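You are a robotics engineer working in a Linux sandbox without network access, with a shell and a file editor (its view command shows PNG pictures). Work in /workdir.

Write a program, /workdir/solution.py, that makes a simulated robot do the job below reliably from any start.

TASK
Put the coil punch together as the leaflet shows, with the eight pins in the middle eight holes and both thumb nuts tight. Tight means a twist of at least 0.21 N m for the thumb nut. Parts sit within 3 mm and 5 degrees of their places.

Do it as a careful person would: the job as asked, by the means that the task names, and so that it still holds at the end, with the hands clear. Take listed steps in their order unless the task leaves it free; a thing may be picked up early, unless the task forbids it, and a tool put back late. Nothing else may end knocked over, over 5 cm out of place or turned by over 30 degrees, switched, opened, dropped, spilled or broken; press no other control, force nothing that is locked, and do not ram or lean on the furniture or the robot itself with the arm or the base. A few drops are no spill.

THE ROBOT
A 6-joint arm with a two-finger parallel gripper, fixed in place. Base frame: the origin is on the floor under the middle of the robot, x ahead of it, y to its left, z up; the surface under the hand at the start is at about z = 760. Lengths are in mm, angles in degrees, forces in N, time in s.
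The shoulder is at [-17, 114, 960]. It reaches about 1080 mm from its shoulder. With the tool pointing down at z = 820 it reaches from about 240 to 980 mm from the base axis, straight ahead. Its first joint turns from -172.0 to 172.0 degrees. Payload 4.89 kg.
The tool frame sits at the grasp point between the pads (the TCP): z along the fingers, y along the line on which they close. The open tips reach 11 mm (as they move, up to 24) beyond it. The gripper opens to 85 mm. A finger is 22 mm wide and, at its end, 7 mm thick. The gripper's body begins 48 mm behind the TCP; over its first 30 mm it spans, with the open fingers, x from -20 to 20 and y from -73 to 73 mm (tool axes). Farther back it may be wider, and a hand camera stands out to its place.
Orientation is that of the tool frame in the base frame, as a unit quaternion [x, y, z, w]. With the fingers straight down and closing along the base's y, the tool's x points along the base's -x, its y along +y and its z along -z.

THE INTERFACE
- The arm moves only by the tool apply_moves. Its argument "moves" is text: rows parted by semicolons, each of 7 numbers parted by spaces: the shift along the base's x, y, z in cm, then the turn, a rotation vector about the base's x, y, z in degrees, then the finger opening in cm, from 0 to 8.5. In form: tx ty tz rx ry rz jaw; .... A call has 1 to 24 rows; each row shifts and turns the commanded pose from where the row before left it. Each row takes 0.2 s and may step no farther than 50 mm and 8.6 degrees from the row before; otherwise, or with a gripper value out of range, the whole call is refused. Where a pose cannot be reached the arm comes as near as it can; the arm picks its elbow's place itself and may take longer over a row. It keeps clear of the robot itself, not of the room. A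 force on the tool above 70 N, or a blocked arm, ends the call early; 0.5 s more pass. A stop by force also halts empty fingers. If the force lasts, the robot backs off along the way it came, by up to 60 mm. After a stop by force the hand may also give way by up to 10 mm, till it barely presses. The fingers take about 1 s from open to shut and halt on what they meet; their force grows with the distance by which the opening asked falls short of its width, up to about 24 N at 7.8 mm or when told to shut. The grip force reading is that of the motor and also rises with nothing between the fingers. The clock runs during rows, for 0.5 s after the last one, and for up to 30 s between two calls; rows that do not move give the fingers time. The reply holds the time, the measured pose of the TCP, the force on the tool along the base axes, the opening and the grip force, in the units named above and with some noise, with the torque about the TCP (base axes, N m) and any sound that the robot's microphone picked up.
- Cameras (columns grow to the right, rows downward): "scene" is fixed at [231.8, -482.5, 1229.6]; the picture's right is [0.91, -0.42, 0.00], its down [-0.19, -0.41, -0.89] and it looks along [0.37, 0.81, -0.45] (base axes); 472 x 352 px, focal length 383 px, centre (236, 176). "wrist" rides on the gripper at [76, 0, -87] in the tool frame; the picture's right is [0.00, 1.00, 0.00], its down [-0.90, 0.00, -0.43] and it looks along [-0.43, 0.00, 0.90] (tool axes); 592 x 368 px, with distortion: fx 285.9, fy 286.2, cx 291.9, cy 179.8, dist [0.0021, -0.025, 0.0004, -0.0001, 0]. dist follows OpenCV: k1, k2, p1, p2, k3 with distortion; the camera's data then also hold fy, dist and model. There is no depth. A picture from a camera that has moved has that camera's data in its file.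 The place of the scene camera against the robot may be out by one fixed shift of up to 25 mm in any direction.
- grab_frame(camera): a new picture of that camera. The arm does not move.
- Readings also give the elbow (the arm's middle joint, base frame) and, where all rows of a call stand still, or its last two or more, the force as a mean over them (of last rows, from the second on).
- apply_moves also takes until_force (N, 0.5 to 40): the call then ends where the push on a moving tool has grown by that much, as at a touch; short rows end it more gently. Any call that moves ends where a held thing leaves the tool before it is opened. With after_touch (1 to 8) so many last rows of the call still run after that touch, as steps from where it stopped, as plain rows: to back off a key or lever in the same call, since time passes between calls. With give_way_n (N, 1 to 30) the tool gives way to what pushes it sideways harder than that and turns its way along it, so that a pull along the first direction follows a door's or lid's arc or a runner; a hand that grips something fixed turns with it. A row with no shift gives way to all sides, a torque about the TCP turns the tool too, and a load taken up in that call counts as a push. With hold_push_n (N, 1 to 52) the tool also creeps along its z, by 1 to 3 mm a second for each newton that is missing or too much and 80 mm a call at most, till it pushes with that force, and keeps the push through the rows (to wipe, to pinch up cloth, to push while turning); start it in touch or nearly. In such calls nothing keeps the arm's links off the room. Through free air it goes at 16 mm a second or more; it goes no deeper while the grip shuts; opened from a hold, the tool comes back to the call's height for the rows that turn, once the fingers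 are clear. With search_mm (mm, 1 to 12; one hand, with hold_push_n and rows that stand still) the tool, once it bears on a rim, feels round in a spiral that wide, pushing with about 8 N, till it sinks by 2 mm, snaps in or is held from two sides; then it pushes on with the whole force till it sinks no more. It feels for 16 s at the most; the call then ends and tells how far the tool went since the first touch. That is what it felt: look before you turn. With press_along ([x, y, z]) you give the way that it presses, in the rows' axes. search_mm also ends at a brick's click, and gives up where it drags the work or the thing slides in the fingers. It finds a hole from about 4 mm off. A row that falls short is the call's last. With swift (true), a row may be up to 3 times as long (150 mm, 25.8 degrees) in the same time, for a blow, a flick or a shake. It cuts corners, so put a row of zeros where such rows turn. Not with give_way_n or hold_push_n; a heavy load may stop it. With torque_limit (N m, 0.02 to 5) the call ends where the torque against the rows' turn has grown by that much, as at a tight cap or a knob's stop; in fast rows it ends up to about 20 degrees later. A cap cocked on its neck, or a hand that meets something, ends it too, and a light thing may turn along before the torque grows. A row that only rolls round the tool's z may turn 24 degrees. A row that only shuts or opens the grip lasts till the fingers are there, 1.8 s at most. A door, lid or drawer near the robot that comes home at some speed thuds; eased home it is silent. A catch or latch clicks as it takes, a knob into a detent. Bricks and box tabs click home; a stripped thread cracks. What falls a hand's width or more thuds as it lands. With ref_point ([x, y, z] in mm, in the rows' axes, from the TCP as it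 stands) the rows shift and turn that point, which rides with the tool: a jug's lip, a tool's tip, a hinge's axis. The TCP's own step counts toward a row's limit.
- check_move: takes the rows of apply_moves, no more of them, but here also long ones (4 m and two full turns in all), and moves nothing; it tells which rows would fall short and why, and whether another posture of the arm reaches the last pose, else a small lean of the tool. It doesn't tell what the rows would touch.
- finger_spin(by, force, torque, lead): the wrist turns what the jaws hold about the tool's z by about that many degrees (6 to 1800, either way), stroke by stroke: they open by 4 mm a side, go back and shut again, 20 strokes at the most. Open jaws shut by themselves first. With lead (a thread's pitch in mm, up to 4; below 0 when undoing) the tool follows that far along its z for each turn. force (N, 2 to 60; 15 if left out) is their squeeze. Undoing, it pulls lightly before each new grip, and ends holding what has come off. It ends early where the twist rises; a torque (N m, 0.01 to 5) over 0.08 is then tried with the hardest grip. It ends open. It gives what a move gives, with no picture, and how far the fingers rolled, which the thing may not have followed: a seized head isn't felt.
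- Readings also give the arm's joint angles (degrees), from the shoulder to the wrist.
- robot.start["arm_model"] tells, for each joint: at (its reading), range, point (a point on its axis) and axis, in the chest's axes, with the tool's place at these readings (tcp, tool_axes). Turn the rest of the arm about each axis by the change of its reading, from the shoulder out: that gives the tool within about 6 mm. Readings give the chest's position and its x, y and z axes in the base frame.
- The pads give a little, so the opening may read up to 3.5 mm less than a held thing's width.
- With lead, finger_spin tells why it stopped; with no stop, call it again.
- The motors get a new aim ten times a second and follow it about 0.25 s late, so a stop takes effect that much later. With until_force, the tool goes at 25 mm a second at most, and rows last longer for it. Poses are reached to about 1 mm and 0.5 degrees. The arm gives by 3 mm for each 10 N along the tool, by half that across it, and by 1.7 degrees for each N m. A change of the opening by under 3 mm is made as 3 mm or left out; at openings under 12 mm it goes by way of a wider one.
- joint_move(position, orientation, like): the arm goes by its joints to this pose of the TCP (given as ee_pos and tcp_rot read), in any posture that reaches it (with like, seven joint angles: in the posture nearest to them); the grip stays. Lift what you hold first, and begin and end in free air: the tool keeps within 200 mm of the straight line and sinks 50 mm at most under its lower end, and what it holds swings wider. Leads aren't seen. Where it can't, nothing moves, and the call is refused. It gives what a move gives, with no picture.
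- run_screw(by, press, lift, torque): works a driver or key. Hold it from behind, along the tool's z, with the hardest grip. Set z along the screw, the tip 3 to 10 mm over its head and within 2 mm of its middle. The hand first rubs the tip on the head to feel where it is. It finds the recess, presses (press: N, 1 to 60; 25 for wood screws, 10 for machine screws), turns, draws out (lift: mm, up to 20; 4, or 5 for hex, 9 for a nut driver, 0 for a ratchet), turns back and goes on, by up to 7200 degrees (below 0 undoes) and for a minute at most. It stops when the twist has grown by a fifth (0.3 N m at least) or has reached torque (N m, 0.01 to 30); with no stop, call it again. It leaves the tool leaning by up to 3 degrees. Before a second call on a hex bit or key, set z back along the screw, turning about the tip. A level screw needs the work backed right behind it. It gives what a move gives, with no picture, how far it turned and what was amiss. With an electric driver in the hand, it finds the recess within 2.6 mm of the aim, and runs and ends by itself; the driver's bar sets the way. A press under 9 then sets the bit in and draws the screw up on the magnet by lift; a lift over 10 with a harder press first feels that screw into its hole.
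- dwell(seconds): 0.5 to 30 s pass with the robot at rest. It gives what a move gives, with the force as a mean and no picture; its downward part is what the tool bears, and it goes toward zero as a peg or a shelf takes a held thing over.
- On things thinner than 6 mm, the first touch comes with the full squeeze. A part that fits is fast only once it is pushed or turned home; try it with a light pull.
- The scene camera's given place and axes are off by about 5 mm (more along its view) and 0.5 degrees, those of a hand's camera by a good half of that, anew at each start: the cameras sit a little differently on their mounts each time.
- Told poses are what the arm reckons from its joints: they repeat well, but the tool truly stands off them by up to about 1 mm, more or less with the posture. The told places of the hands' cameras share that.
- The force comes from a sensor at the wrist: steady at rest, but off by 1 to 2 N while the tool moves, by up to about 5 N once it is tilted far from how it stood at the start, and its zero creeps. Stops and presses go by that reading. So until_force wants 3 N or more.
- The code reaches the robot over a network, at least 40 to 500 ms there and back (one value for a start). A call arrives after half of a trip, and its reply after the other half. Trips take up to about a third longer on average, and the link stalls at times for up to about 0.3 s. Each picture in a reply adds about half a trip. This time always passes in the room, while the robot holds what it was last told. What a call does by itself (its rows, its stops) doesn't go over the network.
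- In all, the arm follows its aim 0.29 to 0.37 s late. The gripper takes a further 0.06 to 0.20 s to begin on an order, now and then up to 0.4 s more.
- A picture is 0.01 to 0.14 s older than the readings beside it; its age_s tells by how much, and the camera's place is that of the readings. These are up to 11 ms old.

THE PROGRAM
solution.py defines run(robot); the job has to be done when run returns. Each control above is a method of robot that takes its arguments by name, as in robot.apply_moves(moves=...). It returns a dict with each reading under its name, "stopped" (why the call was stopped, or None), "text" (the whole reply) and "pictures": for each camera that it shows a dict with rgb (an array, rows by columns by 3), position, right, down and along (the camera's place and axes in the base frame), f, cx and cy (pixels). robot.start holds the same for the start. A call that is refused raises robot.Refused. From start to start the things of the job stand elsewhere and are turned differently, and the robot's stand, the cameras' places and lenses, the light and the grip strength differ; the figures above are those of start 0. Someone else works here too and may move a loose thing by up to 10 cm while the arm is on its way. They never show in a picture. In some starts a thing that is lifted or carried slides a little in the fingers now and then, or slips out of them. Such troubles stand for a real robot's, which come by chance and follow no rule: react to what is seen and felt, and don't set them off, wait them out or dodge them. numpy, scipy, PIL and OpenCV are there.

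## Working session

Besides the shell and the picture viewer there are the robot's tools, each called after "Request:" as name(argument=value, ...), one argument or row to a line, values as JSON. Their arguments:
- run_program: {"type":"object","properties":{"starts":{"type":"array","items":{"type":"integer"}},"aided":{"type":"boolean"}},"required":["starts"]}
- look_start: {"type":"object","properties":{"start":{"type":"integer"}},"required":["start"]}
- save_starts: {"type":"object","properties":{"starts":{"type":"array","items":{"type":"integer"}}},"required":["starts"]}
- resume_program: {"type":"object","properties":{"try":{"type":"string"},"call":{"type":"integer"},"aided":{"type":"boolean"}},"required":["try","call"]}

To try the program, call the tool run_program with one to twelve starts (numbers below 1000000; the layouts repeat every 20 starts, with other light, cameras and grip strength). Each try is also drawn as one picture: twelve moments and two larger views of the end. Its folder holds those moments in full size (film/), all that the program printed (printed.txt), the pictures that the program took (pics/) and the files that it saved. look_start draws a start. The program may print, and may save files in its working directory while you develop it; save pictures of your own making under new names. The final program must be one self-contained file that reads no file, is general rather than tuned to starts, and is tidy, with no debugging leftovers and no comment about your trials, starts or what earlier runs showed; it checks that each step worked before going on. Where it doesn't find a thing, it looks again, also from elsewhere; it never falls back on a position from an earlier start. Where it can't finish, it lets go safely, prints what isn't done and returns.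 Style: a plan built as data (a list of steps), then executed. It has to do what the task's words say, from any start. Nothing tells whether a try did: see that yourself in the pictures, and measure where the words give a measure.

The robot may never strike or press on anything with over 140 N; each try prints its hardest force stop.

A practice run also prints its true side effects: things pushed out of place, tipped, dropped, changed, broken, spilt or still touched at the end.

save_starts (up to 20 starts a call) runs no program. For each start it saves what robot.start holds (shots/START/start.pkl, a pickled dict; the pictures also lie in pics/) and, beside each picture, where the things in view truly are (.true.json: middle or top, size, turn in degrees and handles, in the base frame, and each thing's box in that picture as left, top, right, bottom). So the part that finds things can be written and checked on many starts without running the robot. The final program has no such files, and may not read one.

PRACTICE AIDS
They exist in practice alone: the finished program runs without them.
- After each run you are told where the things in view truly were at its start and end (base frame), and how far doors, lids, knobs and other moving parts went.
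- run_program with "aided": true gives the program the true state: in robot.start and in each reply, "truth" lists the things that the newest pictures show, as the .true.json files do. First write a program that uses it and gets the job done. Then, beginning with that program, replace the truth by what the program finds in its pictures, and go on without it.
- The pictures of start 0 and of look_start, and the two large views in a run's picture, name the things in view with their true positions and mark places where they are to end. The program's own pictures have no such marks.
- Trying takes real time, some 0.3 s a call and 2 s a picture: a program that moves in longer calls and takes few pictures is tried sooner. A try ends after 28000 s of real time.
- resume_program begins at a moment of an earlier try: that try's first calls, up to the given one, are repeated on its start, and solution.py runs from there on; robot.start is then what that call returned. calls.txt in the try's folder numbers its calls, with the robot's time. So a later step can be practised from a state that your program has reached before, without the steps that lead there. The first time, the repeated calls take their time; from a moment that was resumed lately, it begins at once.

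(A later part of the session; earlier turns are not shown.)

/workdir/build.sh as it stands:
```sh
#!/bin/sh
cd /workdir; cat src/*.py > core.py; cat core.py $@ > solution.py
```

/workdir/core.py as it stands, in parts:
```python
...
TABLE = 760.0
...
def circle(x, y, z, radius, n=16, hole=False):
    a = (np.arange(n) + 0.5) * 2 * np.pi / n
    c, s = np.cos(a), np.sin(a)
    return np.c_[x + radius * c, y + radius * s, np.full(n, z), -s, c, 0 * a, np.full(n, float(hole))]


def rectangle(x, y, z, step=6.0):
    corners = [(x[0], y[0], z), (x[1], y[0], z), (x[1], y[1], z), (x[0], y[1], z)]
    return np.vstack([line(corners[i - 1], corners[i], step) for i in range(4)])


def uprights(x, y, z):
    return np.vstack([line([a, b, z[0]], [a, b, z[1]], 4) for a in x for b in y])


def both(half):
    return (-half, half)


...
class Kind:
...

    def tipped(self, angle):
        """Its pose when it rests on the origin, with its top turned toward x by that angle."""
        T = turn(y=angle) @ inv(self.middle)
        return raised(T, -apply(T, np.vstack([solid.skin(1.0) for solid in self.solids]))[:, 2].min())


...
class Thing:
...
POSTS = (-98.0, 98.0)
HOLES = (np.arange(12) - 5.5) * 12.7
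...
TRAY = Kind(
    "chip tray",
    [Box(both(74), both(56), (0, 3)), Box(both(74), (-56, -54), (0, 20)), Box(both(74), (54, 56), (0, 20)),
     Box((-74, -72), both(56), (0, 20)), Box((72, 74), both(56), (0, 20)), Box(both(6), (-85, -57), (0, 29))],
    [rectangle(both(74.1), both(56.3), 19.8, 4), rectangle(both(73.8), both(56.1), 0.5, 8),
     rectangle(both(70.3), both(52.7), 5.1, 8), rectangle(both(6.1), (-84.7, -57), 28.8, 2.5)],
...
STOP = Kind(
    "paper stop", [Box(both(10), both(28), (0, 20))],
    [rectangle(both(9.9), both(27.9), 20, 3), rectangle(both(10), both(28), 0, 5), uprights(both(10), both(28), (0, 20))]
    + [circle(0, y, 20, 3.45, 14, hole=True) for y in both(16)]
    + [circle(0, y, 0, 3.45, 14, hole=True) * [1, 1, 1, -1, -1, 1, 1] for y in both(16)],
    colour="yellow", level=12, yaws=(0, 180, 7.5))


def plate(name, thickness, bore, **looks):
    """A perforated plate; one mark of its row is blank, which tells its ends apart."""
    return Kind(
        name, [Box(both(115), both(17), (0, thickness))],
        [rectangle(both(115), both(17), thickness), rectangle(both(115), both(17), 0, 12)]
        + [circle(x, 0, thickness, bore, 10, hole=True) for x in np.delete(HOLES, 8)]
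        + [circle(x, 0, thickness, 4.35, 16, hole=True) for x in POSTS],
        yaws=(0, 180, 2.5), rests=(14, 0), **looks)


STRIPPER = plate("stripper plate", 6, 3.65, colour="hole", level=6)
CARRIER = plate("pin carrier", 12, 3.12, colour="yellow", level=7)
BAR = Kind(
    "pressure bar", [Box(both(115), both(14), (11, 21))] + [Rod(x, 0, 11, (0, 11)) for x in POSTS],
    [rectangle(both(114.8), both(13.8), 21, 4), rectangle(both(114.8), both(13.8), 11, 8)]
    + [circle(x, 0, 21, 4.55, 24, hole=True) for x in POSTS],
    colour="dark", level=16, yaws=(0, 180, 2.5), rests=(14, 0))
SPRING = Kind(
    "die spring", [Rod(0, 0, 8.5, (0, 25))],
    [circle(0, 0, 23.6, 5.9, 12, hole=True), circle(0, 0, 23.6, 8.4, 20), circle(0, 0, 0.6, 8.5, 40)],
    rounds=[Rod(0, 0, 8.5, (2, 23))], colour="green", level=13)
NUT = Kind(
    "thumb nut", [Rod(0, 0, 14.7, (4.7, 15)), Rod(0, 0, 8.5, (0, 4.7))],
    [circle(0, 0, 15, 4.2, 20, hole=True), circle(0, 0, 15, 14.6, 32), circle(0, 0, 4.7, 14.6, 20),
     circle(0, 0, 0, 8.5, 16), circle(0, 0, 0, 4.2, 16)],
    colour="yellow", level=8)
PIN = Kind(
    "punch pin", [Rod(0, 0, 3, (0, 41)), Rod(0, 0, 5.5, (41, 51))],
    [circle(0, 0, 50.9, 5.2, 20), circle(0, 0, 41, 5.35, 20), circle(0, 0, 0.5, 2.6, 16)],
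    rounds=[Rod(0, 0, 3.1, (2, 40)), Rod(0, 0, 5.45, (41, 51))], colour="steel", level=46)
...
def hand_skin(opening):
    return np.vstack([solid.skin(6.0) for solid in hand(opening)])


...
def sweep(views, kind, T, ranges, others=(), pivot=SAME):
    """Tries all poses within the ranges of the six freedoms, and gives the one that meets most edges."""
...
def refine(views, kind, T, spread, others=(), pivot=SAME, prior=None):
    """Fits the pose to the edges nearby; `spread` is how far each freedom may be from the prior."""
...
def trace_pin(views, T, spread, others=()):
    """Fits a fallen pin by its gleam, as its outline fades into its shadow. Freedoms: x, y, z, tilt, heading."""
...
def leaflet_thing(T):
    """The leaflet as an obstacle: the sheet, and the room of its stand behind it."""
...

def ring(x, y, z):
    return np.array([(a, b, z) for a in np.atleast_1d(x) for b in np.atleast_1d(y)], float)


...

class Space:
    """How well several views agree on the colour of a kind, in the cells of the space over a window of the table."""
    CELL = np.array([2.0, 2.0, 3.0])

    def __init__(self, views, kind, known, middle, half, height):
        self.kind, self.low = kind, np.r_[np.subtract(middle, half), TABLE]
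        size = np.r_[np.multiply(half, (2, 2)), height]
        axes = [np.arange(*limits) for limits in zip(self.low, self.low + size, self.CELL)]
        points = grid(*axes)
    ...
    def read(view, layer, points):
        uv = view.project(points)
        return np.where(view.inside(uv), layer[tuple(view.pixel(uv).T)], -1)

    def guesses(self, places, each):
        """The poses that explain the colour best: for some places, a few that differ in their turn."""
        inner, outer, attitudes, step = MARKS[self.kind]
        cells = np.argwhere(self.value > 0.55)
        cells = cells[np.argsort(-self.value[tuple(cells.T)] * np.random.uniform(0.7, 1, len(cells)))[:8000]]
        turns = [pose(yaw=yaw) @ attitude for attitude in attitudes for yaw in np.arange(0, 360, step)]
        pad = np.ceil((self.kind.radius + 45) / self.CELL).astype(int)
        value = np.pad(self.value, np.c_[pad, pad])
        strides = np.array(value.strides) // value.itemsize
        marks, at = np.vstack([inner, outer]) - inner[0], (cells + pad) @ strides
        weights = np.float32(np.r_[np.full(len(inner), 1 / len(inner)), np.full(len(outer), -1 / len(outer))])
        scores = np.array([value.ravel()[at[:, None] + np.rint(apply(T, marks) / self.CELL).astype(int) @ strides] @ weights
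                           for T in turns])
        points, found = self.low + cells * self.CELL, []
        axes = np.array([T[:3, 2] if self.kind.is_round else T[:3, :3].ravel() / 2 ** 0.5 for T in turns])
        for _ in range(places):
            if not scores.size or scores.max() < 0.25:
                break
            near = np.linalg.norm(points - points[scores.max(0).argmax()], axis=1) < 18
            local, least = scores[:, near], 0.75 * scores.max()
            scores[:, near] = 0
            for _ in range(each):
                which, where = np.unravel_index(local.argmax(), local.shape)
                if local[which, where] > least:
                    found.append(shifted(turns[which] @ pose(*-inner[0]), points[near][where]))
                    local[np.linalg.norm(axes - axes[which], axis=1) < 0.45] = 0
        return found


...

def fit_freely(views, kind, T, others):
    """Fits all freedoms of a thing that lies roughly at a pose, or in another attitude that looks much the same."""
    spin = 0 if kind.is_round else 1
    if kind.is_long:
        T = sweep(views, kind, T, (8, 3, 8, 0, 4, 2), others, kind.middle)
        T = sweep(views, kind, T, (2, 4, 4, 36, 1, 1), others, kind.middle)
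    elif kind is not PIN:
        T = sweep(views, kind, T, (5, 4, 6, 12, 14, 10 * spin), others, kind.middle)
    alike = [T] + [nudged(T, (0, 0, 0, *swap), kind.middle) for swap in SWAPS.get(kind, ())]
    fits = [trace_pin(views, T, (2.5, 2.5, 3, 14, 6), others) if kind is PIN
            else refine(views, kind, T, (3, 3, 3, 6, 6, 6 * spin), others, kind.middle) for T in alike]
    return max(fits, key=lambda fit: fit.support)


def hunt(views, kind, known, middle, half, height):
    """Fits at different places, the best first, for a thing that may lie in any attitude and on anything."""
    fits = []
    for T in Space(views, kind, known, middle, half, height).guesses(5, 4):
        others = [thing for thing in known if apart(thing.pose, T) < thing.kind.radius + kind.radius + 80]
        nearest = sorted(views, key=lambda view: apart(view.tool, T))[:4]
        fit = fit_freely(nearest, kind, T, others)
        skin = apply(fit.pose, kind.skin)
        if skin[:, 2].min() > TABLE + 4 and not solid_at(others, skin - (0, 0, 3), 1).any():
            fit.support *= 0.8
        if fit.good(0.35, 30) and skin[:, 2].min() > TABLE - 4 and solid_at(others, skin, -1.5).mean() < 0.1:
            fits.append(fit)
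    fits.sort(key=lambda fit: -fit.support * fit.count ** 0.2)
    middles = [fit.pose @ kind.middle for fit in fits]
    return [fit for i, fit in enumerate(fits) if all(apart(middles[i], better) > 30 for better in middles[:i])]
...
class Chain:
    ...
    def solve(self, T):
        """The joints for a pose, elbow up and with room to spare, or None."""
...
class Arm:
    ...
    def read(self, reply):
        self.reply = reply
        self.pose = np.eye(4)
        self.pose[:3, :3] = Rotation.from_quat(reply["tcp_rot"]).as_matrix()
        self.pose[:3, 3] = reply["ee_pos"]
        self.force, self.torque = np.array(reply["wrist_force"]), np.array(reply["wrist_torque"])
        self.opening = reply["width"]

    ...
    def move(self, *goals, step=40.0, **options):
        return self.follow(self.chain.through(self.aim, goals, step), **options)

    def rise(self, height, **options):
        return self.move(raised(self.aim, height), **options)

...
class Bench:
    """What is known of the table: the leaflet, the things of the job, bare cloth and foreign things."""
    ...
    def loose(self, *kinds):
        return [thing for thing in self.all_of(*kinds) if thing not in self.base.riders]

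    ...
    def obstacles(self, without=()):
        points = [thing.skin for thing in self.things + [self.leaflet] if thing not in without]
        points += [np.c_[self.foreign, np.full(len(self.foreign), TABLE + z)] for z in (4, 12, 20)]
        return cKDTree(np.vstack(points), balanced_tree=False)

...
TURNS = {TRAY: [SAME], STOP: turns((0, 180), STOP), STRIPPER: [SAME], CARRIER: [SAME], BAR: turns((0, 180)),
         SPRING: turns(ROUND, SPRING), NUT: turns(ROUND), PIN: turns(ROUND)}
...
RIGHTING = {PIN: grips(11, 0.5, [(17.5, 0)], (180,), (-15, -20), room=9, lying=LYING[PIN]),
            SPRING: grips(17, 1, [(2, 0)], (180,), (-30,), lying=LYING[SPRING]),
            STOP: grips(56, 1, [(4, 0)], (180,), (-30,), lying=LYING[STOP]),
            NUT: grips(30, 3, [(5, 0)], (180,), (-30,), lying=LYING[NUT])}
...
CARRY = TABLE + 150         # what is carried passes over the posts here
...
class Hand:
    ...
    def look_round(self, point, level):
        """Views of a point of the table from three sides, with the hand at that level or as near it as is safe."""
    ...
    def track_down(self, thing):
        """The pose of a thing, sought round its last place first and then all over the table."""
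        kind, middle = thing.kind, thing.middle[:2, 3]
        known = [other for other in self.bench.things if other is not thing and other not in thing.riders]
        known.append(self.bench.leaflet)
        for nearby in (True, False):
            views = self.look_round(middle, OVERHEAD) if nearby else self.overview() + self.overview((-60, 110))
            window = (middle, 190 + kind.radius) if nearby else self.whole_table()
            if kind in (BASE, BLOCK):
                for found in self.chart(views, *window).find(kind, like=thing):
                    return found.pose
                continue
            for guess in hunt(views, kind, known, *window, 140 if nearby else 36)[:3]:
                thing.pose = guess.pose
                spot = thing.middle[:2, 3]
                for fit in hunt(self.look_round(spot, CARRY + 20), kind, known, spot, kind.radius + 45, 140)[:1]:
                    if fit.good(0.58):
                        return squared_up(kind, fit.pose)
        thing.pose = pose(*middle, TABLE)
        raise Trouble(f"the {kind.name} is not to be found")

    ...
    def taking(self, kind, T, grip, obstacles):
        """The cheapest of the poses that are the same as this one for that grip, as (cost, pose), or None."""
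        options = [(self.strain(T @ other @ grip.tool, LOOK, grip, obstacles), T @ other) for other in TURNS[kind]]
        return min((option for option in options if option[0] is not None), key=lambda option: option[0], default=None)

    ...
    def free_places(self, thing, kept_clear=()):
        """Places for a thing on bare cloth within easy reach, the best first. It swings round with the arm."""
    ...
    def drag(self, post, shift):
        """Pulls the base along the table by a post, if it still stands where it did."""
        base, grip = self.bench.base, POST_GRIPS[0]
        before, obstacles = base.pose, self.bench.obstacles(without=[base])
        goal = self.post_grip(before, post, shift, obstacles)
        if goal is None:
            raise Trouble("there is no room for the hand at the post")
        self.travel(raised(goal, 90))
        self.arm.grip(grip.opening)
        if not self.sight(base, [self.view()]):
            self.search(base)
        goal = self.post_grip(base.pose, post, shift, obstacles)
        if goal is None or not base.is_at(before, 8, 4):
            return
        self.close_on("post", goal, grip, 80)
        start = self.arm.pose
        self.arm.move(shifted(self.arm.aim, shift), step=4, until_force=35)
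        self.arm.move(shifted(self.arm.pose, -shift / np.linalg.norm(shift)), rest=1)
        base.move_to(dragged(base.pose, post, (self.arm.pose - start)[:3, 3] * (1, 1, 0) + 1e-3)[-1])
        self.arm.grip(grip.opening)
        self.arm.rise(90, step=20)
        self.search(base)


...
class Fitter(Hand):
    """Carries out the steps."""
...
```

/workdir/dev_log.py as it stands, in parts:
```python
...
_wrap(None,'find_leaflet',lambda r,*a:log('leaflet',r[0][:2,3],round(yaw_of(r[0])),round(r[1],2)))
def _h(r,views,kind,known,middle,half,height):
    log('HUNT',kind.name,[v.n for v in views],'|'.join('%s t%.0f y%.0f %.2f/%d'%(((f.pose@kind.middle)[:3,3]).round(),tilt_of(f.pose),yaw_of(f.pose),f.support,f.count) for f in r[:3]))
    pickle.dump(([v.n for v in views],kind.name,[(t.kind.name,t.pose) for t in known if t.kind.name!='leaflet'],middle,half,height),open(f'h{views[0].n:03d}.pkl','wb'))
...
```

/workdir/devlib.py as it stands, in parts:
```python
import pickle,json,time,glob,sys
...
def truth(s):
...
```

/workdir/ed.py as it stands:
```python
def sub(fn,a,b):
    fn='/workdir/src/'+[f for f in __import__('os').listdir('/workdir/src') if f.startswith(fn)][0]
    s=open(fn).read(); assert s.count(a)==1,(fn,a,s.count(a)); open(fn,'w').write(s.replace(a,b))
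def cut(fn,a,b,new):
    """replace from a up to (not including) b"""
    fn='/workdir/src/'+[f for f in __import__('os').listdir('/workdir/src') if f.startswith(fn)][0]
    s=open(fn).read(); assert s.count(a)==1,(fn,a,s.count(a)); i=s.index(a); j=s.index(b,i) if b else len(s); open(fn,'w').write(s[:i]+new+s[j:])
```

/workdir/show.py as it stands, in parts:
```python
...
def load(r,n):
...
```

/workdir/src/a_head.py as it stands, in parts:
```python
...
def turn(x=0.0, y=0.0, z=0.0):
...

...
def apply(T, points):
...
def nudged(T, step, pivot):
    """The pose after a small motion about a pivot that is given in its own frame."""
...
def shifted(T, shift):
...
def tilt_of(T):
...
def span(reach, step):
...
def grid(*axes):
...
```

```bash
cd /workdir && cat > solution.py <<'EOF'
import numpy as np
np.set_printoptions(precision=2,suppress=True,linewidth=200)
def run(robot):
    def go(d,step,n,jaw,dz=0,**k):
        r=robot.apply_moves(moves='; '.join(['%.3f 0 %.3f 0 0 0 %.2f'%(d*step/10,dz/10,jaw/10)]*n),**k)
        print(d,step,n,jaw,dz,k,r['ee_pos'],r['wrist_force'],r['wrist_torque'],r['width'],(r['stopped'] or '')[:300])
    go(1,4,6,0,1,until_force=35)
    for i in range(3):
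        go(1,4,24,0,until_force=35)
        go(-1,4,24,0,until_force=35)
    go(1,0,4,0,1,until_force=35)
    for i in range(2):
        go(1,4,24,0,until_force=35)
        go(-1,4,24,0,until_force=35)
EOF
echo ok
```

```text
ok
```

Request:
resume_program(
  try="038_start47",
  call=67,
)

```text
start 47: the program ran to its end; ended at 220 s after 12 calls; force stops 0; side effects: die base is still touched; picture: runs/041_start47/film.png
truly, at the start (base frame, mm): punch base middle [424.0, 305.0, 823.0], turned -66.0 degrees; chip tray middle [674.0, 231.0, 775.0], turned 168.0 degrees; paper stop middle [598.0, -258.0, 770.0], turned -61.0 degrees; stripper plate middle [593.0, 543.0, 777.0], turned -81.0 degrees; pin carrier middle [657.0, 553.0, 780.0], turned -81.0 degrees; pressure bar middle [721.0, 563.0, 784.0], turned -81.0 degrees; punch pin middle [626.0, 23.0, 790.0], turned -81.0 degrees; punch pin middle [631.0, -7.0, 790.0], turned -81.0 degrees; punch pin middle [636.0, -37.0, 790.0], turned -81.0 degrees; punch pin middle [640.0, -66.0, 790.0], turned -81.0 degrees; punch pin middle [661.0, 28.0, 790.0], turned -81.0 degrees; punch pin middle [666.0, -1.0, 790.0], turned -81.0 degrees; punch pin middle [671.0, -31.0, 790.0], turned -81.0 degrees; punch pin middle [676.0, -60.0, 790.0], turned -81.0 degrees; die spring middle [733.0, 6.0, 772.0], turned -172.0 degrees; die spring middle [549.0, 63.0, 772.0], turned 125.0 degrees
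truly, at the end (base frame, mm): punch base middle [432.0, 283.0, 823.0], turned -48.0 degrees; chip tray middle [394.0, 592.0, 775.0], turned -152.0 degrees; paper stop middle [598.0, -258.0, 770.0], turned -61.0 degrees; stripper plate middle [593.0, 543.0, 777.0], turned -81.0 degrees; pin carrier middle [657.0, 553.0, 780.0], turned -81.0 degrees; pressure bar middle [721.0, 563.0, 784.0], turned -81.0 degrees; punch pin middle [626.0, 23.0, 790.0], turned -81.0 degrees; punch pin middle [631.0, -7.0, 790.0], turned -81.0 degrees; punch pin middle [636.0, -37.0, 790.0], turned -81.0 degrees; punch pin middle [640.0, -66.0, 790.0], turned -81.0 degrees; punch pin middle [676.0, -60.0, 790.0], turned -81.0 degrees; die spring middle [733.0, 6.0, 772.0], turned -172.0 degrees; die spring middle [549.0, 63.0, 772.0], turned 125.0 degrees; thumb nut middle [436.0, 41.0, 767.0], turned -56.0 degrees; thumb nut middle [454.0, -58.0, 767.0], turned -162.0 degrees; pin block middle [651.0, -19.0, 774.0], turned -81.0 degrees
1 4 6 0 1 {'until_force': 35} [507.2, 226.9, 839.8] [-7.1, 6.1, -17.3] [0.17, -0.11, 0.0] 7.9 
1 4 24 0 0 {'until_force': 35} [602.8, 226.8, 839.9] [-9.8, 3.6, -14.7] [0.14, -0.07, 0.04] 7.9 
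-1 4 24 0 0 {'until_force': 35} [514.1, 222.5, 843.2] [9.6, -8.0, -14.0] [-0.25, -0.08, -0.06] 7.9 
1 4 24 0 0 {'until_force': 35} [603.2, 226.7, 841.6] [-10.3, 3.9, -15.6] [0.1, -0.16, 0.06] 7.9 
-1 4 24 0 0 {'until_force': 35} [514.7, 222.1, 843.7] [10.9, -8.9, -13.3] [-0.23, -0.06, -0.07] 7.9 
1 4 24 0 0 {'until_force': 35} [602.7, 226.6, 841.6] [-14.4, 2.1, -9.7] [0.04, -0.05, 0.08] 7.9 
-1 4 24 0 0 {'until_force': 35} [514.6, 222.7, 843.9] [10.1, -7.7, -12.6] [-0.11, -0.15, -0.11] 7.9 
1 0 4 0 1 {'until_force': 35} [513.7, 223.1, 847.0] [7.0, -4.6, -14.9] [-0.13, -0.19, -0.06] 7.9 
1 4 24 0 0 {'until_force': 35} [603.8, 226.3, 845.3] [-10.6, 2.9, -15.5] [-0.01, -0.1, 0.08] 7.9 
-1 4 24 0 0 {'until_force': 35} [515.0, 222.9, 848.5] [10.1, -5.6, -13.7] [-0.29, -0.11, -0.1] 7.9 
1 4 24 0 0 {'until_force': 35} [603.9, 226.5, 846.1] [-9.9, 3.2, -15.6] [-0.05, -0.01, 0.06] 7.9 
-1 4 24 0 0 {'until_force': 35} [515.5, 222.3, 849.0] [10.9, -7.6, -12.8] [-0.12, -0.12, -0.09] 7.9
```

```bash
cd /workdir && python - <<'EOF'
from ed import *
sub('g','''        self.arm.move(shifted(self.arm.aim, shift), step=4, until_force=35)
''','''        self.arm.rise(5, step=1, until_force=25)        # it slides more smoothly with some of its weight taken
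        self.arm.move(shifted(self.arm.aim, shift), step=4, until_force=25)
''')
EOF
./build.sh dev_log.py; cat t_room.py | head -30; ./lg 038_start43 | awk -F'[][]' '$2>=300 && $2<=470' | grep -v 'settle\|move' | cut -c1-170 | head -50; ls runs/038_start43*/s*.pkl
```

```text
from plan import *
import sys
class R: start=pickle.load(open('/workdir/shots/0/start.pkl','rb'))
ims=[]
for s in (map(int,sys.argv[1:]) if sys.argv[1:] else range(20)):
    R.start=pickle.load(open(f'/workdir/shots/{s}/start.pkl','rb'))
    f=Fitter(R); f.bench=b=bench_of(s); t=time.time(); msg=[]; ex=[]
    xy=grid(np.arange(200,1200,4),np.arange(-900,900,4))
    b.bare=np.vstack([b.bare]+[xy[th.covers(xy,8)] for th in b.things if th.pose[2,3]<763])
    def approach(th,g): 
        T=th.pose@g.tool; msg.append('%s lean %.0f w%.0f'%(th.kind.name.split()[1],np.degrees(np.arccos(-T[2,2])),g.width)); f.t=th; return True
    f.approach=approach; f.take=lambda *a:0; f.lift=lambda *a:0
    def sd(p): ex.append(copy(f.t)); f.t.pose=p
    f.set_down=sd
    def drag(post,shift): msg.append(f'drag {post} {shift[:2].round()}'); ex.append(copy(b.base)); b.base.pose=dragged(b.base.pose,post,shift)[-1]
    f.drag=drag
    try:
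        tray=b.all_of(TRAY)[0]
        for _ in range(12):
            if not f.make_room(): continue
            if tray.is_at(b.base.pose@FRONT,7,4): break
            f.carry(tray,[b.base.pose@FRONT]+f.free_places(tray,[Thing(CORRIDOR,b.base.pose)]))
        ims.append(draw(b,s,ex,3.6)); msg.append('|')
        for st in PLAN[1:]:
            if b.loose(st.kind):
                n=len(msg); f.fetch(st); msg.pop(); b.base.riders.append(f.t); f.t.pose=b.base.pose@st.seat
    except Trouble as e: msg.append('TROUBLE '+str(e))
    print(s,'%.0fs'%(time.time()-t),'; '.join(msg),flush=True)
tile(ims,5)
[310] HUNT die spring [52, 53, 54] [608. 27. 776.] t26 y61 0.73/218
[320] HUNT die spring [55, 56, 57] [611. 26. 768.] t91 y32 0.77/225
[320] == 4 spring 1 on its post t=623 cpu=100
[325] fit measure die spring [58] d [-0.12 -0.05 -0.13 0. -0. 2.46] at [621.9 32.2 768.4] -148.9 sup 0.66/65
[325] take die spring w 25 tilt 90 tool tilt 0
[332] set_down [708. 39. 768.] tilt 90 tool tilt 0
[336] fit weigh_up die spring [59] d [0.05 -0.27 0.11 0.04 0.06 -0.] at [705.6 39. 839.5] 3.65 sup 0.56/43
[336] fit weigh_up die spring [59] d [-0.02 -0.04 -0.34 0.14 -0.64 -0.] at [706. 37.4 837.5] 3.8 sup 0.62/45
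[336] fit weigh_up die spring [59] d [-1.31 -0.23 0.59 0.06 0.18 -0.] at [705.6 39.5 840.1] 3.74 sup 0.63/43
[342] fit measure die spring [60] d [-0.14 -0.11 -0.08 -0. 0. -0.93] at [706.4 39.3 768.4] 2.56 sup 0.65/65
[346] fit measure die spring [61] d [0.57 -0.19 -0.14 -0. 0. 1.86] at [730.8 40.7 768.3] -175.58 sup 0.80/65
[346] take die spring w 17 tilt 90 tool tilt 0
[352] set_down [732. 41. 768.] tilt 90 tool tilt 0
[355] fit weigh_up die spring [62] d [-0.2 -0.51 -0.17 0. -0.19 0.] at [733. 39.8 839.6] -176.45 sup 0.55/22
[355] fit weigh_up die spring [62] d [-0.29 -0.18 -0.16 -0. -1.51 0.] at [733.6 40.2 837.4] -176.45 sup 0.58/24
[355] fit weigh_up die spring [62] d [0.04 -0.16 -0.4 -0. -1.48 0.] at [733.3 40.2 837.7] -176.45 sup 0.58/24
[361] fit measure die spring [63] d [1.1 -0.26 -0.18 -0. 0. 0.54] at [732.5 40.6 768.3] -175.97 sup 0.78/64
[365] fit measure die spring [64] d [0.16 -0.04 -0.17 -0. 0. 0.16] at [732.7 40.6 768.1] -175.81 sup 0.78/64
[365] take die spring w 17 tilt 90 tool tilt 0
[373] set_down [752. 41. 768.] tilt 90 tool tilt 0
[376] fit weigh_up die spring [65] d [-0.42 -0.43 0.01 -0. 0.7 -0.] at [753.1 40.7 838.5] -176.91 sup 0.64/22
[376] fit weigh_up die spring [65] d [-0.46 0.24 -0.21 0. -0.98 0.] at [753.1 41.3 837.] -176.91 sup 0.70/23
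[376] fit weigh_up die spring [65] d [-0.22 0.15 -0.88 0. -1.13 0.] at [753.7 41.3 836.1] -176.91 sup 0.54/24
[382] fit measure die spring [66] d [0.68 -0.19 -0.17 -0. 0. 0.43] at [752.1 41.6 768.3] -176.19 sup 0.78/64
[386] fit measure die spring [67] d [0.15 0.01 -0.14 -0. 0. 0.02] at [752.2 41.6 768.2] -176.16 sup 0.80/64
[386] take die spring w 17 tilt 90 tool tilt 0
[397] set_down [752. 41. 768.] tilt 90 tool tilt 0
[400] fit weigh_up die spring [68] d [-0.17 -0.64 0.09 -0. 0.74 -0.] at [753.1 40. 838.6] -176.56 sup 0.64/22
[400] fit weigh_up die spring [68] d [-0.39 -0. -0.24 -0. -1.4 -0.] at [753.1 40.6 836.6] -176.56 sup 0.58/24
[400] fit weigh_up die spring [68] d [-0.12 0.04 -0.65 -0. -1.44 0.] at [754.5 40.8 835.3] -176.56 sup 0.50/24
[406] fit measure die spring [69] d [0.58 -0.46 -0.15 -0. 0. 0.86] at [752. 41.4 768.3] -175.76 sup 0.81/64
[410] fit measure die spring [70] d [1.08 -0.16 -0.15 -0. 0. -0.07] at [752. 41.3 768.2] -175.83 sup 0.78/64
[410] take die spring w 17 tilt 90 tool tilt 0
[416] set_down [752. 41. 768.] tilt 90 tool tilt 0
[419] fit weigh_up die spring [71] d [-0.1 -0.45 -0.12 -0. -0.18 -0.] at [752.4 40.9 838.6] -176.56 sup 0.45/22
[419] fit weigh_up die spring [71] d [0.08 0.38 0.09 0. -0.98 0.] at [751.4 41.7 838.5] -176.56 sup 0.55/22
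[419] fit weigh_up die spring [71] d [-0.03 0.38 0.21 0. -1.05 0.] at [751.5 41.7 838.4] -176.56 sup 0.59/22
[425] fit measure die spring [72] d [0.78 0.31 -0.11 -0. 0. 0.74] at [752.2 41.2 768.4] -175.87 sup 0.80/64
[429] fit measure die spring [73] d [0.24 -0.02 -0.16 -0. 0. -0.25] at [752.4 41.1 768.2] -176.12 sup 0.80/64
[429] take die spring w 17 tilt 90 tool tilt 0
[435] set_down [752. 41. 768.] tilt 90 tool tilt 0
[438] fit weigh_up die spring [74] d [-0.14 -0.18 -0.06 -0. 0.24 0.] at [752.7 40.7 837.9] -176.56 sup 0.59/22
[438] fit weigh_up die spring [74] d [-0.12 0.31 -0.13 0. -1.33 0.] at [752.6 41.2 837.] -176.56 sup 0.50/22
[438] fit weigh_up die spring [74] d [-0.42 0.54 0.5 0. -1.23 0.] at [750.7 41.3 839.5] -176.56 sup 0.46/28
[444] fit measure die spring [75] d [1.16 0.37 -0.13 -0. 0. 0.78] at [752.6 41.3 768.4] -175.83 sup 0.78/64
[448] fit measure die spring [76] d [1.11 -0.03 -0.12 -0. 0. -0.27] at [752.6 41.2 768.2] -176.1 sup 0.81/64
[448] take die spring w 17 tilt 90 tool tilt 0
[454] set_down [752. 41. 768.] tilt 90 tool tilt 0
[457] fit weigh_up die spring [77] d [-0.34 -0.6 0.06 -0. 0.83 -0.] at [753. 40.4 838.5] -176.68 sup 0.68/22
[457] fit weigh_up die spring [77] d [-0.64 -0. -0.36 -0. -1.28 -0.] at [753.1 41. 836.5] -176.68 sup 0.54/24
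runs/038_start43/s0000.pkl
runs/038_start43/s0035.pkl
runs/038_start43/s0132.pkl
runs/038_start43/s0170.pkl
runs/038_start43/s0196.pkl
runs/038_start43/s0234.pkl
runs/038_start43/s0281.pkl
runs/038_start43/s0320.pkl
runs/038_start43/s0485.pkl
runs/038_start43/s0645.pkl
runs/038_start43/s0812.pkl
runs/038_start43/s0984.pkl
runs/038_start43/s1160.pkl
runs/038_start43/s1327.pkl
```

```bash
cd /workdir && cat plan.py && cat > sim.py <<'EOF'
from devlib import *
KINDS={k.name:k for k in list(globals().values()) if isinstance(k,Kind)}
def fitter(run,call):
    d=glob.glob(f'/workdir/runs/{run}*')[0]; n=int(d.split('start')[1])
    class R: start=pickle.load(open(f'/workdir/shots/{n%20}/start.pkl','rb'))
    h=Fitter(R); i,d=pickle.load(open(f'{d}/s{call:04d}.pkl','rb'))
    h.bench=b=Bench(leaflet_thing(d['leaf'])); b.things=[Thing(KINDS[k],T) for k,T,_ in d['things']]
    for t,(_,_,r) in zip(b.things,d['things']): t.riders=[b.things[i] for i in r]
    b.bare,b.foreign=d['bare'].astype(float),d['foreign'].astype(float); h.arm.mount,h.arm.aim,h.arm.jaw=d['mount'],d['aim'],d['jaw']
    return h,i
EOF
cat > t_x.py <<'EOF'
from sim import *
h,i=fitter('038_start43',485)
sp=[t for t in h.bench.loose(SPRING) if tilt_of(t.pose)>45][0]; print(sp.pose)
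ob=h.bench.obstacles(without=[sp]); g=RIGHTING[SPRING][0]
print('take',h.taking(SPRING,sp.pose,g,ob))
for p in h.free_places(sp):
    print(p[:2,3],h.taking(SPRING,p,g,ob) is not None, [int(h.chain.solve(p@o@g.tool) is not None) for o in TURNS[SPRING][:18]], apply(p@g.tool,hand_skin(round(g.opening)))[:,2].min()-TABLE)
EOF
OMP_NUM_THREADS=1 python t_x.py
```

```text
from devlib import *
KINDS={k.name:k for k in (BASE,TRAY,STOP,STRIPPER,CARRIER,BAR,SPRING,NUT,PIN,BLOCK)}
COL=dict(zip(KINDS,[(40,110,170),(200,30,30),(220,180,0),(130,130,140),(220,180,0),(30,30,30),(0,160,0),(230,150,0),(255,255,255),(150,90,50)]))
def draw(bench,label='',extra=(),sc=3.0):
    y0=bench.leaflet.pose[1,3]
    xs=np.arange(1200,200,-sc); ys=np.arange(y0+450,y0-700,-sc); xy=grid(xs,ys).reshape(len(xs),len(ys),2)
    im=np.full(xy.shape[:2]+(3,),90,np.uint8)
    for P,c in ((bench.bare,(225,225,225)),(bench.foreign,(200,0,200))):
        if len(P): im[cKDTree(P).query(xy,distance_upper_bound=3.2)[0]<4]=c
    im[bench.leaflet.covers(xy)]=(160,200,160)
    for t in bench.things: im[t.covers(xy)]=COL[t.kind.name]
    cor=Thing(Kind('c',[Box(both(75),(-183,-65),(0,1)),Box(both(15),(-215,-65),(0,1))],[]),bench.base.pose)
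    for t in [cor,*extra]:
        m=t.covers(xy); im[m&~ndimage.binary_erosion(m)]=(255,0,0) if t is cor else (0,0,255)
    r=np.hypot(xy[...,0]-60,xy[...,1]); im[abs(r-905)<1.5]=(0,200,200)
    cv2.putText(im,str(label),(4,18),0,.6,(255,255,0),2); return im
def bench_of(s,L=pickle.load(open('/workdir/layouts.pkl','rb'))):
    d=L[s]; b=Bench(leaflet_thing(d['leaf'])); b.bare,b.foreign=d['bare'],d['foreign']
    for k,T in d['things']:
        T=T.copy(); T[2,3]=760+min(KINDS[k].rests,key=lambda r:abs(760+r-T[2,3]))
        if k!='punch pin': b.add(Thing(KINDS[k],T))
    return b
if __name__=='__main__': tile([draw(bench_of(s),s,sc=3.6) for s in range(20)],5)
[[ -0.   -0.1   1.  727.5]
 [ -0.    1.    0.1  39.3]
 [ -1.    0.   -0.  768.4]
 [  0.    0.    0.    1. ]]
take (np.float64(39.06113082190857), array([[ -0. ,   0.1,  -1. , 752.4],
       [ -0. ,  -1. ,  -0.1,  40.7],
       [ -1. ,  -0. ,   0. , 768.4],
       [  0. ,   0. ,   0. ,   1. ]]))
[720.  40.] True [0, 1, 1, 1, 1, 1, 1, 1, 0, 0, 0, 1, 1, 1, 1, 1, 1, 0] 2.780194050681189
[760.   0.] True [0, 1, 1, 1, 1, 1, 1, 0, 0, 0, 0, 0, 1, 1, 1, 1, 1, 0] 2.780194050681189
[760. -60.] True [0, 1, 1, 1, 1, 1, 1, 0, 0, 0, 0, 0, 1, 1, 1, 1, 1, 0] 2.780194050681189
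[700. 100.] True [0, 1, 1, 1, 1, 1, 1, 1, 0, 0, 0, 1, 1, 1, 1, 1, 1, 0] 2.780194050681189
[820. -40.] True [0, 1, 1, 1, 1, 1, 0, 0, 0, 0, 0, 0, 0, 1, 1, 1, 1, 0] 2.780194050681189
[ 800. -100.] True [0, 1, 1, 1, 1, 1, 0, 0, 0, 0, 0, 0, 0, 1, 1, 1, 1, 0] 2.780194050681189
[760.  80.] True [0, 1, 1, 1, 1, 1, 1, 0, 0, 0, 0, 0, 1, 1, 1, 1, 1, 0] 2.780194050681189
[880. -40.] True [0, 1, 1, 1, 1, 0, 0, 0, 0, 0, 0, 0, 0, 1, 1, 1, 1, 0] 2.780194050681189
```

```bash
cd /workdir && cat t_h.py; OMP_NUM_THREADS=1 python t_h.py 038_start47:93,96,142 2>&1 | cut -c1-220;  OMP_NUM_THREADS=1 python t_h.py 038_start42:106,109 2>&1 | cut -c1-220
```

```text
from show import *
import re
def case(r,n):
    ns,k,known,mid,half,h=pickle.load(open(f'{rundir(r)}/h{n:03d}.pkl','rb'))
    views=[load(r,i) for i in ns]; known=[Thing(KINDS[a],T) for a,T in known]+[leaflet_thing(views[0].leaf)]
    tr={}
    for i in ns:
        for t in pickle.load(open(f'{rundir(r)}/v{i:03d}.pkl','rb'))['truth'] or []:
            if t['name']==k and all(np.linalg.norm(o.middle[:3,3]-t['centre'])>8 for o in known if o.kind.name==k): tr[tuple(t['centre'])]=(t['tilt'],t['yaw'])
    return views,KINDS[k],known,mid,half,h,tr
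def fmt(f,kind): return '%s t%.0f y%.0f %.2f/%d'%(((f.pose@kind.middle)[:3,3]).round(),tilt_of(f.pose),yaw_of(f.pose),f.support,f.count)
if __name__=='__main__':
  for r in sys.argv[1:]:
    r,_,only=r.partition(':')
    for d in sorted(glob.glob(f'/workdir/runs/{r}*')):
      rr=d.split('/')[-1]
      for fn in sorted(glob.glob(d+'/h*.pkl')):
        n=int(fn[-7:-4])
        if only and n not in eval(only+','): continue
        *a,tr=case(rr,n); t=time.time(); fs=hunt(*a)
        print(rr[:12],n,a[1].name,len(a[0]),'v %.1fs'%(time.time()-t),'TRUE',tr,'\n    ',' | '.join(fmt(f,a[1]) for f in fs[:3]))
038_start47 93 pin carrier 3 v 19.1s TRUE {(521.0, 310.0, 826.0): (90, -54.0)} 
     [514. 304. 818.] t12 y126 0.38/701
038_start47 96 pin carrier 20 v 23.1s TRUE {(521.0, 310.0, 826.0): (90, -54.0)} 
     
038_start47 142 pin carrier 3 v 18.0s TRUE {(521.0, 310.0, 826.0): (90, -54.0)} 
     
038_start42 106 pressure bar 3 v 17.2s TRUE {(700.0, 463.0, 804.0): (18, -105.0)} 
     [699. 462. 803.] t19 y-104 0.89/600
038_start42 109 pressure bar 3 v 15.8s TRUE {(700.0, 463.0, 804.0): (18, -105.0)} 
     [684. 403. 825.] t19 y-104 0.56/566 | [706. 462. 813.] t24 y-99 0.39/611
```

```bash
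cd /workdir && ./lg 038_start42 | grep -n 'HUNT\|TROUBLE\|DROP\|==' | tail -22 | cut -c1-190; python -c "import mujoco" 2>&1 | tail -1
```

```text
293:[739] TROUBLE the pressure bar is not to be found
294:[750] HUNT pressure bar [132, 133, 134] [700. 462. 803.] t19 y-104 0.90/598
295:[760] HUNT pressure bar [135, 136, 137] [682. 402. 823.] t17 y-105 0.39/551
296:[800] HUNT pressure bar [138, 139, 140, 141, 142, 143, 144, 145, 146, 147, 148, 149, 150, 151, 152, 153, 154, 155, 156, 157] 
297:[800] TROUBLE the pressure bar is not to be found
298:[811] HUNT pressure bar [158, 159, 160] [700. 462. 802.] t19 y-104 0.92/600
299:[821] HUNT pressure bar [161, 162, 163] [671. 356. 841.] t19 y-104 0.53/402|[707. 462. 814.] t25 y82 0.37/612
300:[861] HUNT pressure bar [164, 165, 166, 167, 168, 169, 170, 171, 172, 173, 174, 175, 176, 177, 178, 179, 180, 181, 182, 183] 
301:[861] TROUBLE the pressure bar is not to be found
302:[872] HUNT pressure bar [184, 185, 186] [700. 462. 801.] t18 y76 0.91/596
303:[882] HUNT pressure bar [187, 188, 189] [708. 464. 816.] t26 y79 0.39/612
304:[922] HUNT pressure bar [190, 191, 192, 193, 194, 195, 196, 197, 198, 199, 200, 201, 202, 203, 204, 205, 206, 207, 208, 209] 
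305:[922] TROUBLE the pressure bar is not to be found
306:[933] HUNT pressure bar [210, 211, 212] [700. 462. 802.] t19 y76 0.88/598
307:[943] HUNT pressure bar [213, 214, 215] [685. 407. 823.] t19 y-104 0.55/567
308:[983] HUNT pressure bar [216, 217, 218, 219, 220, 221, 222, 223, 224, 225, 226, 227, 228, 229, 230, 231, 232, 233, 234, 235] 
309:[983] TROUBLE the pressure bar is not to be found
310:[994] HUNT pressure bar [236, 237, 238] [699. 461. 802.] t19 y76 0.75/602
311:[1004] HUNT pressure bar [239, 240, 241] [700. 462. 804.] t19 y-104 0.93/610
312:[1004] == 15 pressure bar on the posts t=2039 cpu=611
320:[1023] DROP pressure bar 7 28 [703.6 442.9 964.]
321:[1023] TROUBLE the pressure bar has slipped out of the fingers
```

```bash
cd /workdir && cp -r src /tmp/src_before && python - <<'EOF'
from ed import *
sub('b','''    def tipped(self, angle):
        """Its pose when it rests on the origin, with its top turned toward x by that angle."""
        T = turn(y=angle) @ inv(self.middle)
''','''    def tipped(self, pitch=0.0, roll=0.0):
        """Its pose when it rests on the origin, with its top turned toward x, or rolled about x."""
        T = turn(roll, pitch) @ inv(self.middle)
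''')
sub('b','''def rectangle(x, y, z, step=6.0):''','''def bore(x, y, depth, radius, n):
    """Both mouths of an upright hole."""
    return np.vstack([circle(x, y, depth, radius, n, True), circle(x, y, 0, radius, n, True) * [1, 1, 1, -1, -1, 1, 1]])


def rectangle(x, y, z, step=6.0):''')
cut('b','''    [rectangle(both(9.9), both(27.9), 20, 3)''','''    colour="yellow", level=12, yaws=(0, 180, 7.5))''','''    [rectangle(both(9.9), both(27.9), 20, 3), rectangle(both(10), both(28), 0, 5),
     uprights(both(10), both(28), (0, 20))] + [bore(0, y, 20, 3.45, 14) for y in both(16)],
''')
sub('b','def plate(name, thickness, bore, **looks):','def plate(name, thickness, radius, **looks):')
sub('b','''        + [circle(x, 0, thickness, bore, 10, hole=True) for x in np.delete(HOLES, 8)]
        + [circle(x, 0, thickness, 4.35, 16, hole=True) for x in POSTS],''','''        + [bore(x, 0, thickness, radius, 10) for x in np.delete(HOLES, 8)]
        + [bore(x, 0, thickness, 4.35, 16) for x in POSTS],''')
cut('d2','def ring(x, y, z):','class Space:','''def lattice(x, y, z):
    return grid(*map(np.atleast_1d, (x, y, z))).astype(float)


def slab_rim(length, width, z, grow):
    x, y = (np.linspace(3 - half, half - 3, 7 if half > 20 else 3) for half in (length, width))
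    return np.vstack([lattice(x, both(width + grow), z), lattice(both(length + grow), y, z)])


def drum_rim(radius, *levels):
    return np.vstack([circle(0, 0, z, radius, 8)[:, :3] for z in levels])


def tilts(pitches, rolls=(0,)):
    return [turn(x=roll) @ turn(y=pitch) for pitch in pitches for roll in rolls]


@dataclass
class Marks:
    """What gives a fallen part away."""
    inner: list         # points that have its colour, the first one near its middle
    outer: list         # points that lack it
    attitudes: list
    step: float         # between the headings to try
    swaps: list         # turns after which it looks much the same


BORES = np.r_[HOLES[5], np.delete(HOLES, (5, 8)), POSTS]
FLAT, ON_EDGE = tilts(span(40, 5)), [T @ turn(x=90) for T in tilts(span(10, 5))]
MARKS = {
    TRAY: Marks([(0, 0, 5), slab_rim(74, 56, 14, -3), lattice(0, (-66, -74, -80), 22)],
                [slab_rim(74, 56, 14, 6), lattice(0, (66, 74, 80), 22)], tilts(span(30, 15), span(30, 15)), 5, []),
    STOP: Marks([(0, 0, 12), slab_rim(10, 28, 12, -3)], [slab_rim(10, 28, 12, 6)],
                tilts((0, 45, 90), span(30, 15)), 10, [(0, 90, 0)]),
    STRIPPER: Marks([lattice(BORES, 0, 6)],
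                    [lattice(BORES + 6.35, 0, 6), lattice(BORES[::2], both(9), 6), lattice([HOLES[8]] * 3, 0, 6)],
                    FLAT, 2, [(0, 0, 180)]),
    CARRIER: Marks([(0, 0, 8), slab_rim(115, 17, 8, -3)], [slab_rim(115, 17, 8, 6)], FLAT + ON_EDGE, 2.5,
                   [(0, 0, 180), (90, 0, 0), (0, 127.3, 127.3)]),
    BAR: Marks([(0, 0, 17), slab_rim(115, 14, 17, -3)], [slab_rim(115, 14, 17, 6)], FLAT + ON_EDGE, 2.5,
               [(180, 0, 0), (90, 0, 0), (-90, 0, 0)]),
    SPRING: Marks([(0, 0, 12), drum_rim(5.5, 4, 21)], [drum_rim(16.5, 4, 21)], tilts((0, 45, 90)), 20, []),
    NUT: Marks([(9, 0, 10), drum_rim(11.7, 10)], [drum_rim(22.7, 10)], tilts(range(0, 181, 36)), 30, [(0, 180, 0)]),
    PIN: Marks([lattice(0, 0, (25, 3, 8, 14, 19, 31, 37, 43, 48)), lattice(0, both(2.5), 46)],
               [lattice(0, both(7), (3, 14, 25, 35)), lattice(0, both(10), 46), lattice(0, 0, (-6, -10, 57, 61))],
               tilts(np.arange(26.5, 150, 12)), 6, [(0, 180, 0)]),
}


''')
sub('d2','''        inner, outer, attitudes, step = MARKS[self.kind]
''','''        marks = MARKS[self.kind]
        inner, outer = np.vstack(marks.inner), np.vstack(marks.outer)
''')
sub('d2','for attitude in attitudes for yaw in np.arange(0, 360, step)]','for attitude in marks.attitudes for yaw in np.arange(0, 360, marks.step)]')
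cut('d2','        marks, at = np.vstack([inner, outer])','        points, found = self.low','''        spots, at = np.vstack([inner, outer]) - inner[0], (cells + pad) @ strides
        weights = np.float32(np.r_[np.full(len(inner), 1 / len(inner)), np.full(len(outer), -1 / len(outer))])
        offsets = [np.rint(apply(T, spots) / self.CELL).astype(int) @ strides for T in turns]
        scores = np.array([value.ravel()[at[:, None] + offset] @ weights for offset in offsets])
''')
cut('d2','def fit_freely(','def hunt(','''def fit_freely(views, kind, T, others):
    """Fits all freedoms of a thing that lies roughly at a pose, or in another attitude that looks much the same."""
    spin = 0 if kind.is_round else 1
    if kind.is_long:
        T = sweep(views, kind, T, (8, 3, 8, 0, 4, 2), others, kind.middle)
    elif kind is not PIN:
        T = sweep(views, kind, T, (5, 4, 6, 12, 14, 10 * spin), others, kind.middle)
    fits = []
    for swap in [(0, 0, 0)] + MARKS[kind].swaps:
        alike = nudged(T, (0, 0, 0, *swap), kind.middle)
        if kind.is_long:
            alike = sweep(views, kind, alike, (2, 5, 5, 36, 1, 1), others, kind.middle)
        fits.append(trace_pin(views, alike, (2.5, 2.5, 3, 14, 6), others) if kind is PIN
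                    else refine(views, kind, alike, (3, 3, 3, 6, 6, 6 * spin), others, kind.middle))
    return max(fits, key=lambda fit: fit.support)


''')
sub('d2','def hunt(views, kind, known, middle, half, height):','def hunt(views, kind, known, middle, half, height, hints=()):')
sub('d2','for T in Space(views, kind, known, middle, half, height).guesses(5, 4):','for T in [*hints, *Space(views, kind, known, middle, half, height).guesses(5, 4)]:')
sub('g','''                for fit in hunt(self.look_round(spot, CARRY + 20), kind, known, spot, kind.radius + 45, 140)[:1]:
''','''                close = self.look_round(spot, CARRY + 20)
                for fit in hunt(close, kind, known, spot, kind.radius + 45, 140, [guess.pose])[:1]:
''')
s=open('dev_log.py').read().replace('def _h(r,views,kind,known,middle,half,height):','def _h(r,views,kind,known,middle,half,height,hints=()):'); open('dev_log.py','w').write(s)
EOF
./build.sh dev_log.py; OMP_NUM_THREADS=1 python t_h.py 038_start47:93,96,142 2>&1 | cut -c1-220 & OMP_NUM_THREADS=1 python t_h.py 038_start42:106,109 2>&1 | cut -c1-220; wait; ls runs/03[4-8]*/h*.pkl | wc -l
```

```text
038_start42 106 pressure bar 3 v 26.1s TRUE {(700.0, 463.0, 804.0): (18, -105.0)} 
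     [699. 462. 803.] t19 y-104 0.89/600
038_start42 109 pressure bar 3 v 24.2s TRUE {(700.0, 463.0, 804.0): (18, -105.0)} 
     [685. 409. 834.] t161 y76 0.74/317
038_start47 93 pin carrier 3 v 35.2s TRUE {(521.0, 310.0, 826.0): (90, -54.0)} 
     [521. 311. 823.] t92 y139 0.69/663 | [543. 280. 823.] t87 y125 0.58/647 | [566. 249. 823.] t88 y-40 0.47/647
038_start47 96 pin carrier 20 v 23.3s TRUE {(521.0, 310.0, 826.0): (90, -54.0)} 
     
038_start47 142 pin carrier 3 v 28.6s TRUE {(521.0, 310.0, 826.0): (90, -54.0)} 
     [521. 310. 826.] t90 y151 0.73/632 | [543. 279. 826.] t90 y-104 0.61/624
123
```

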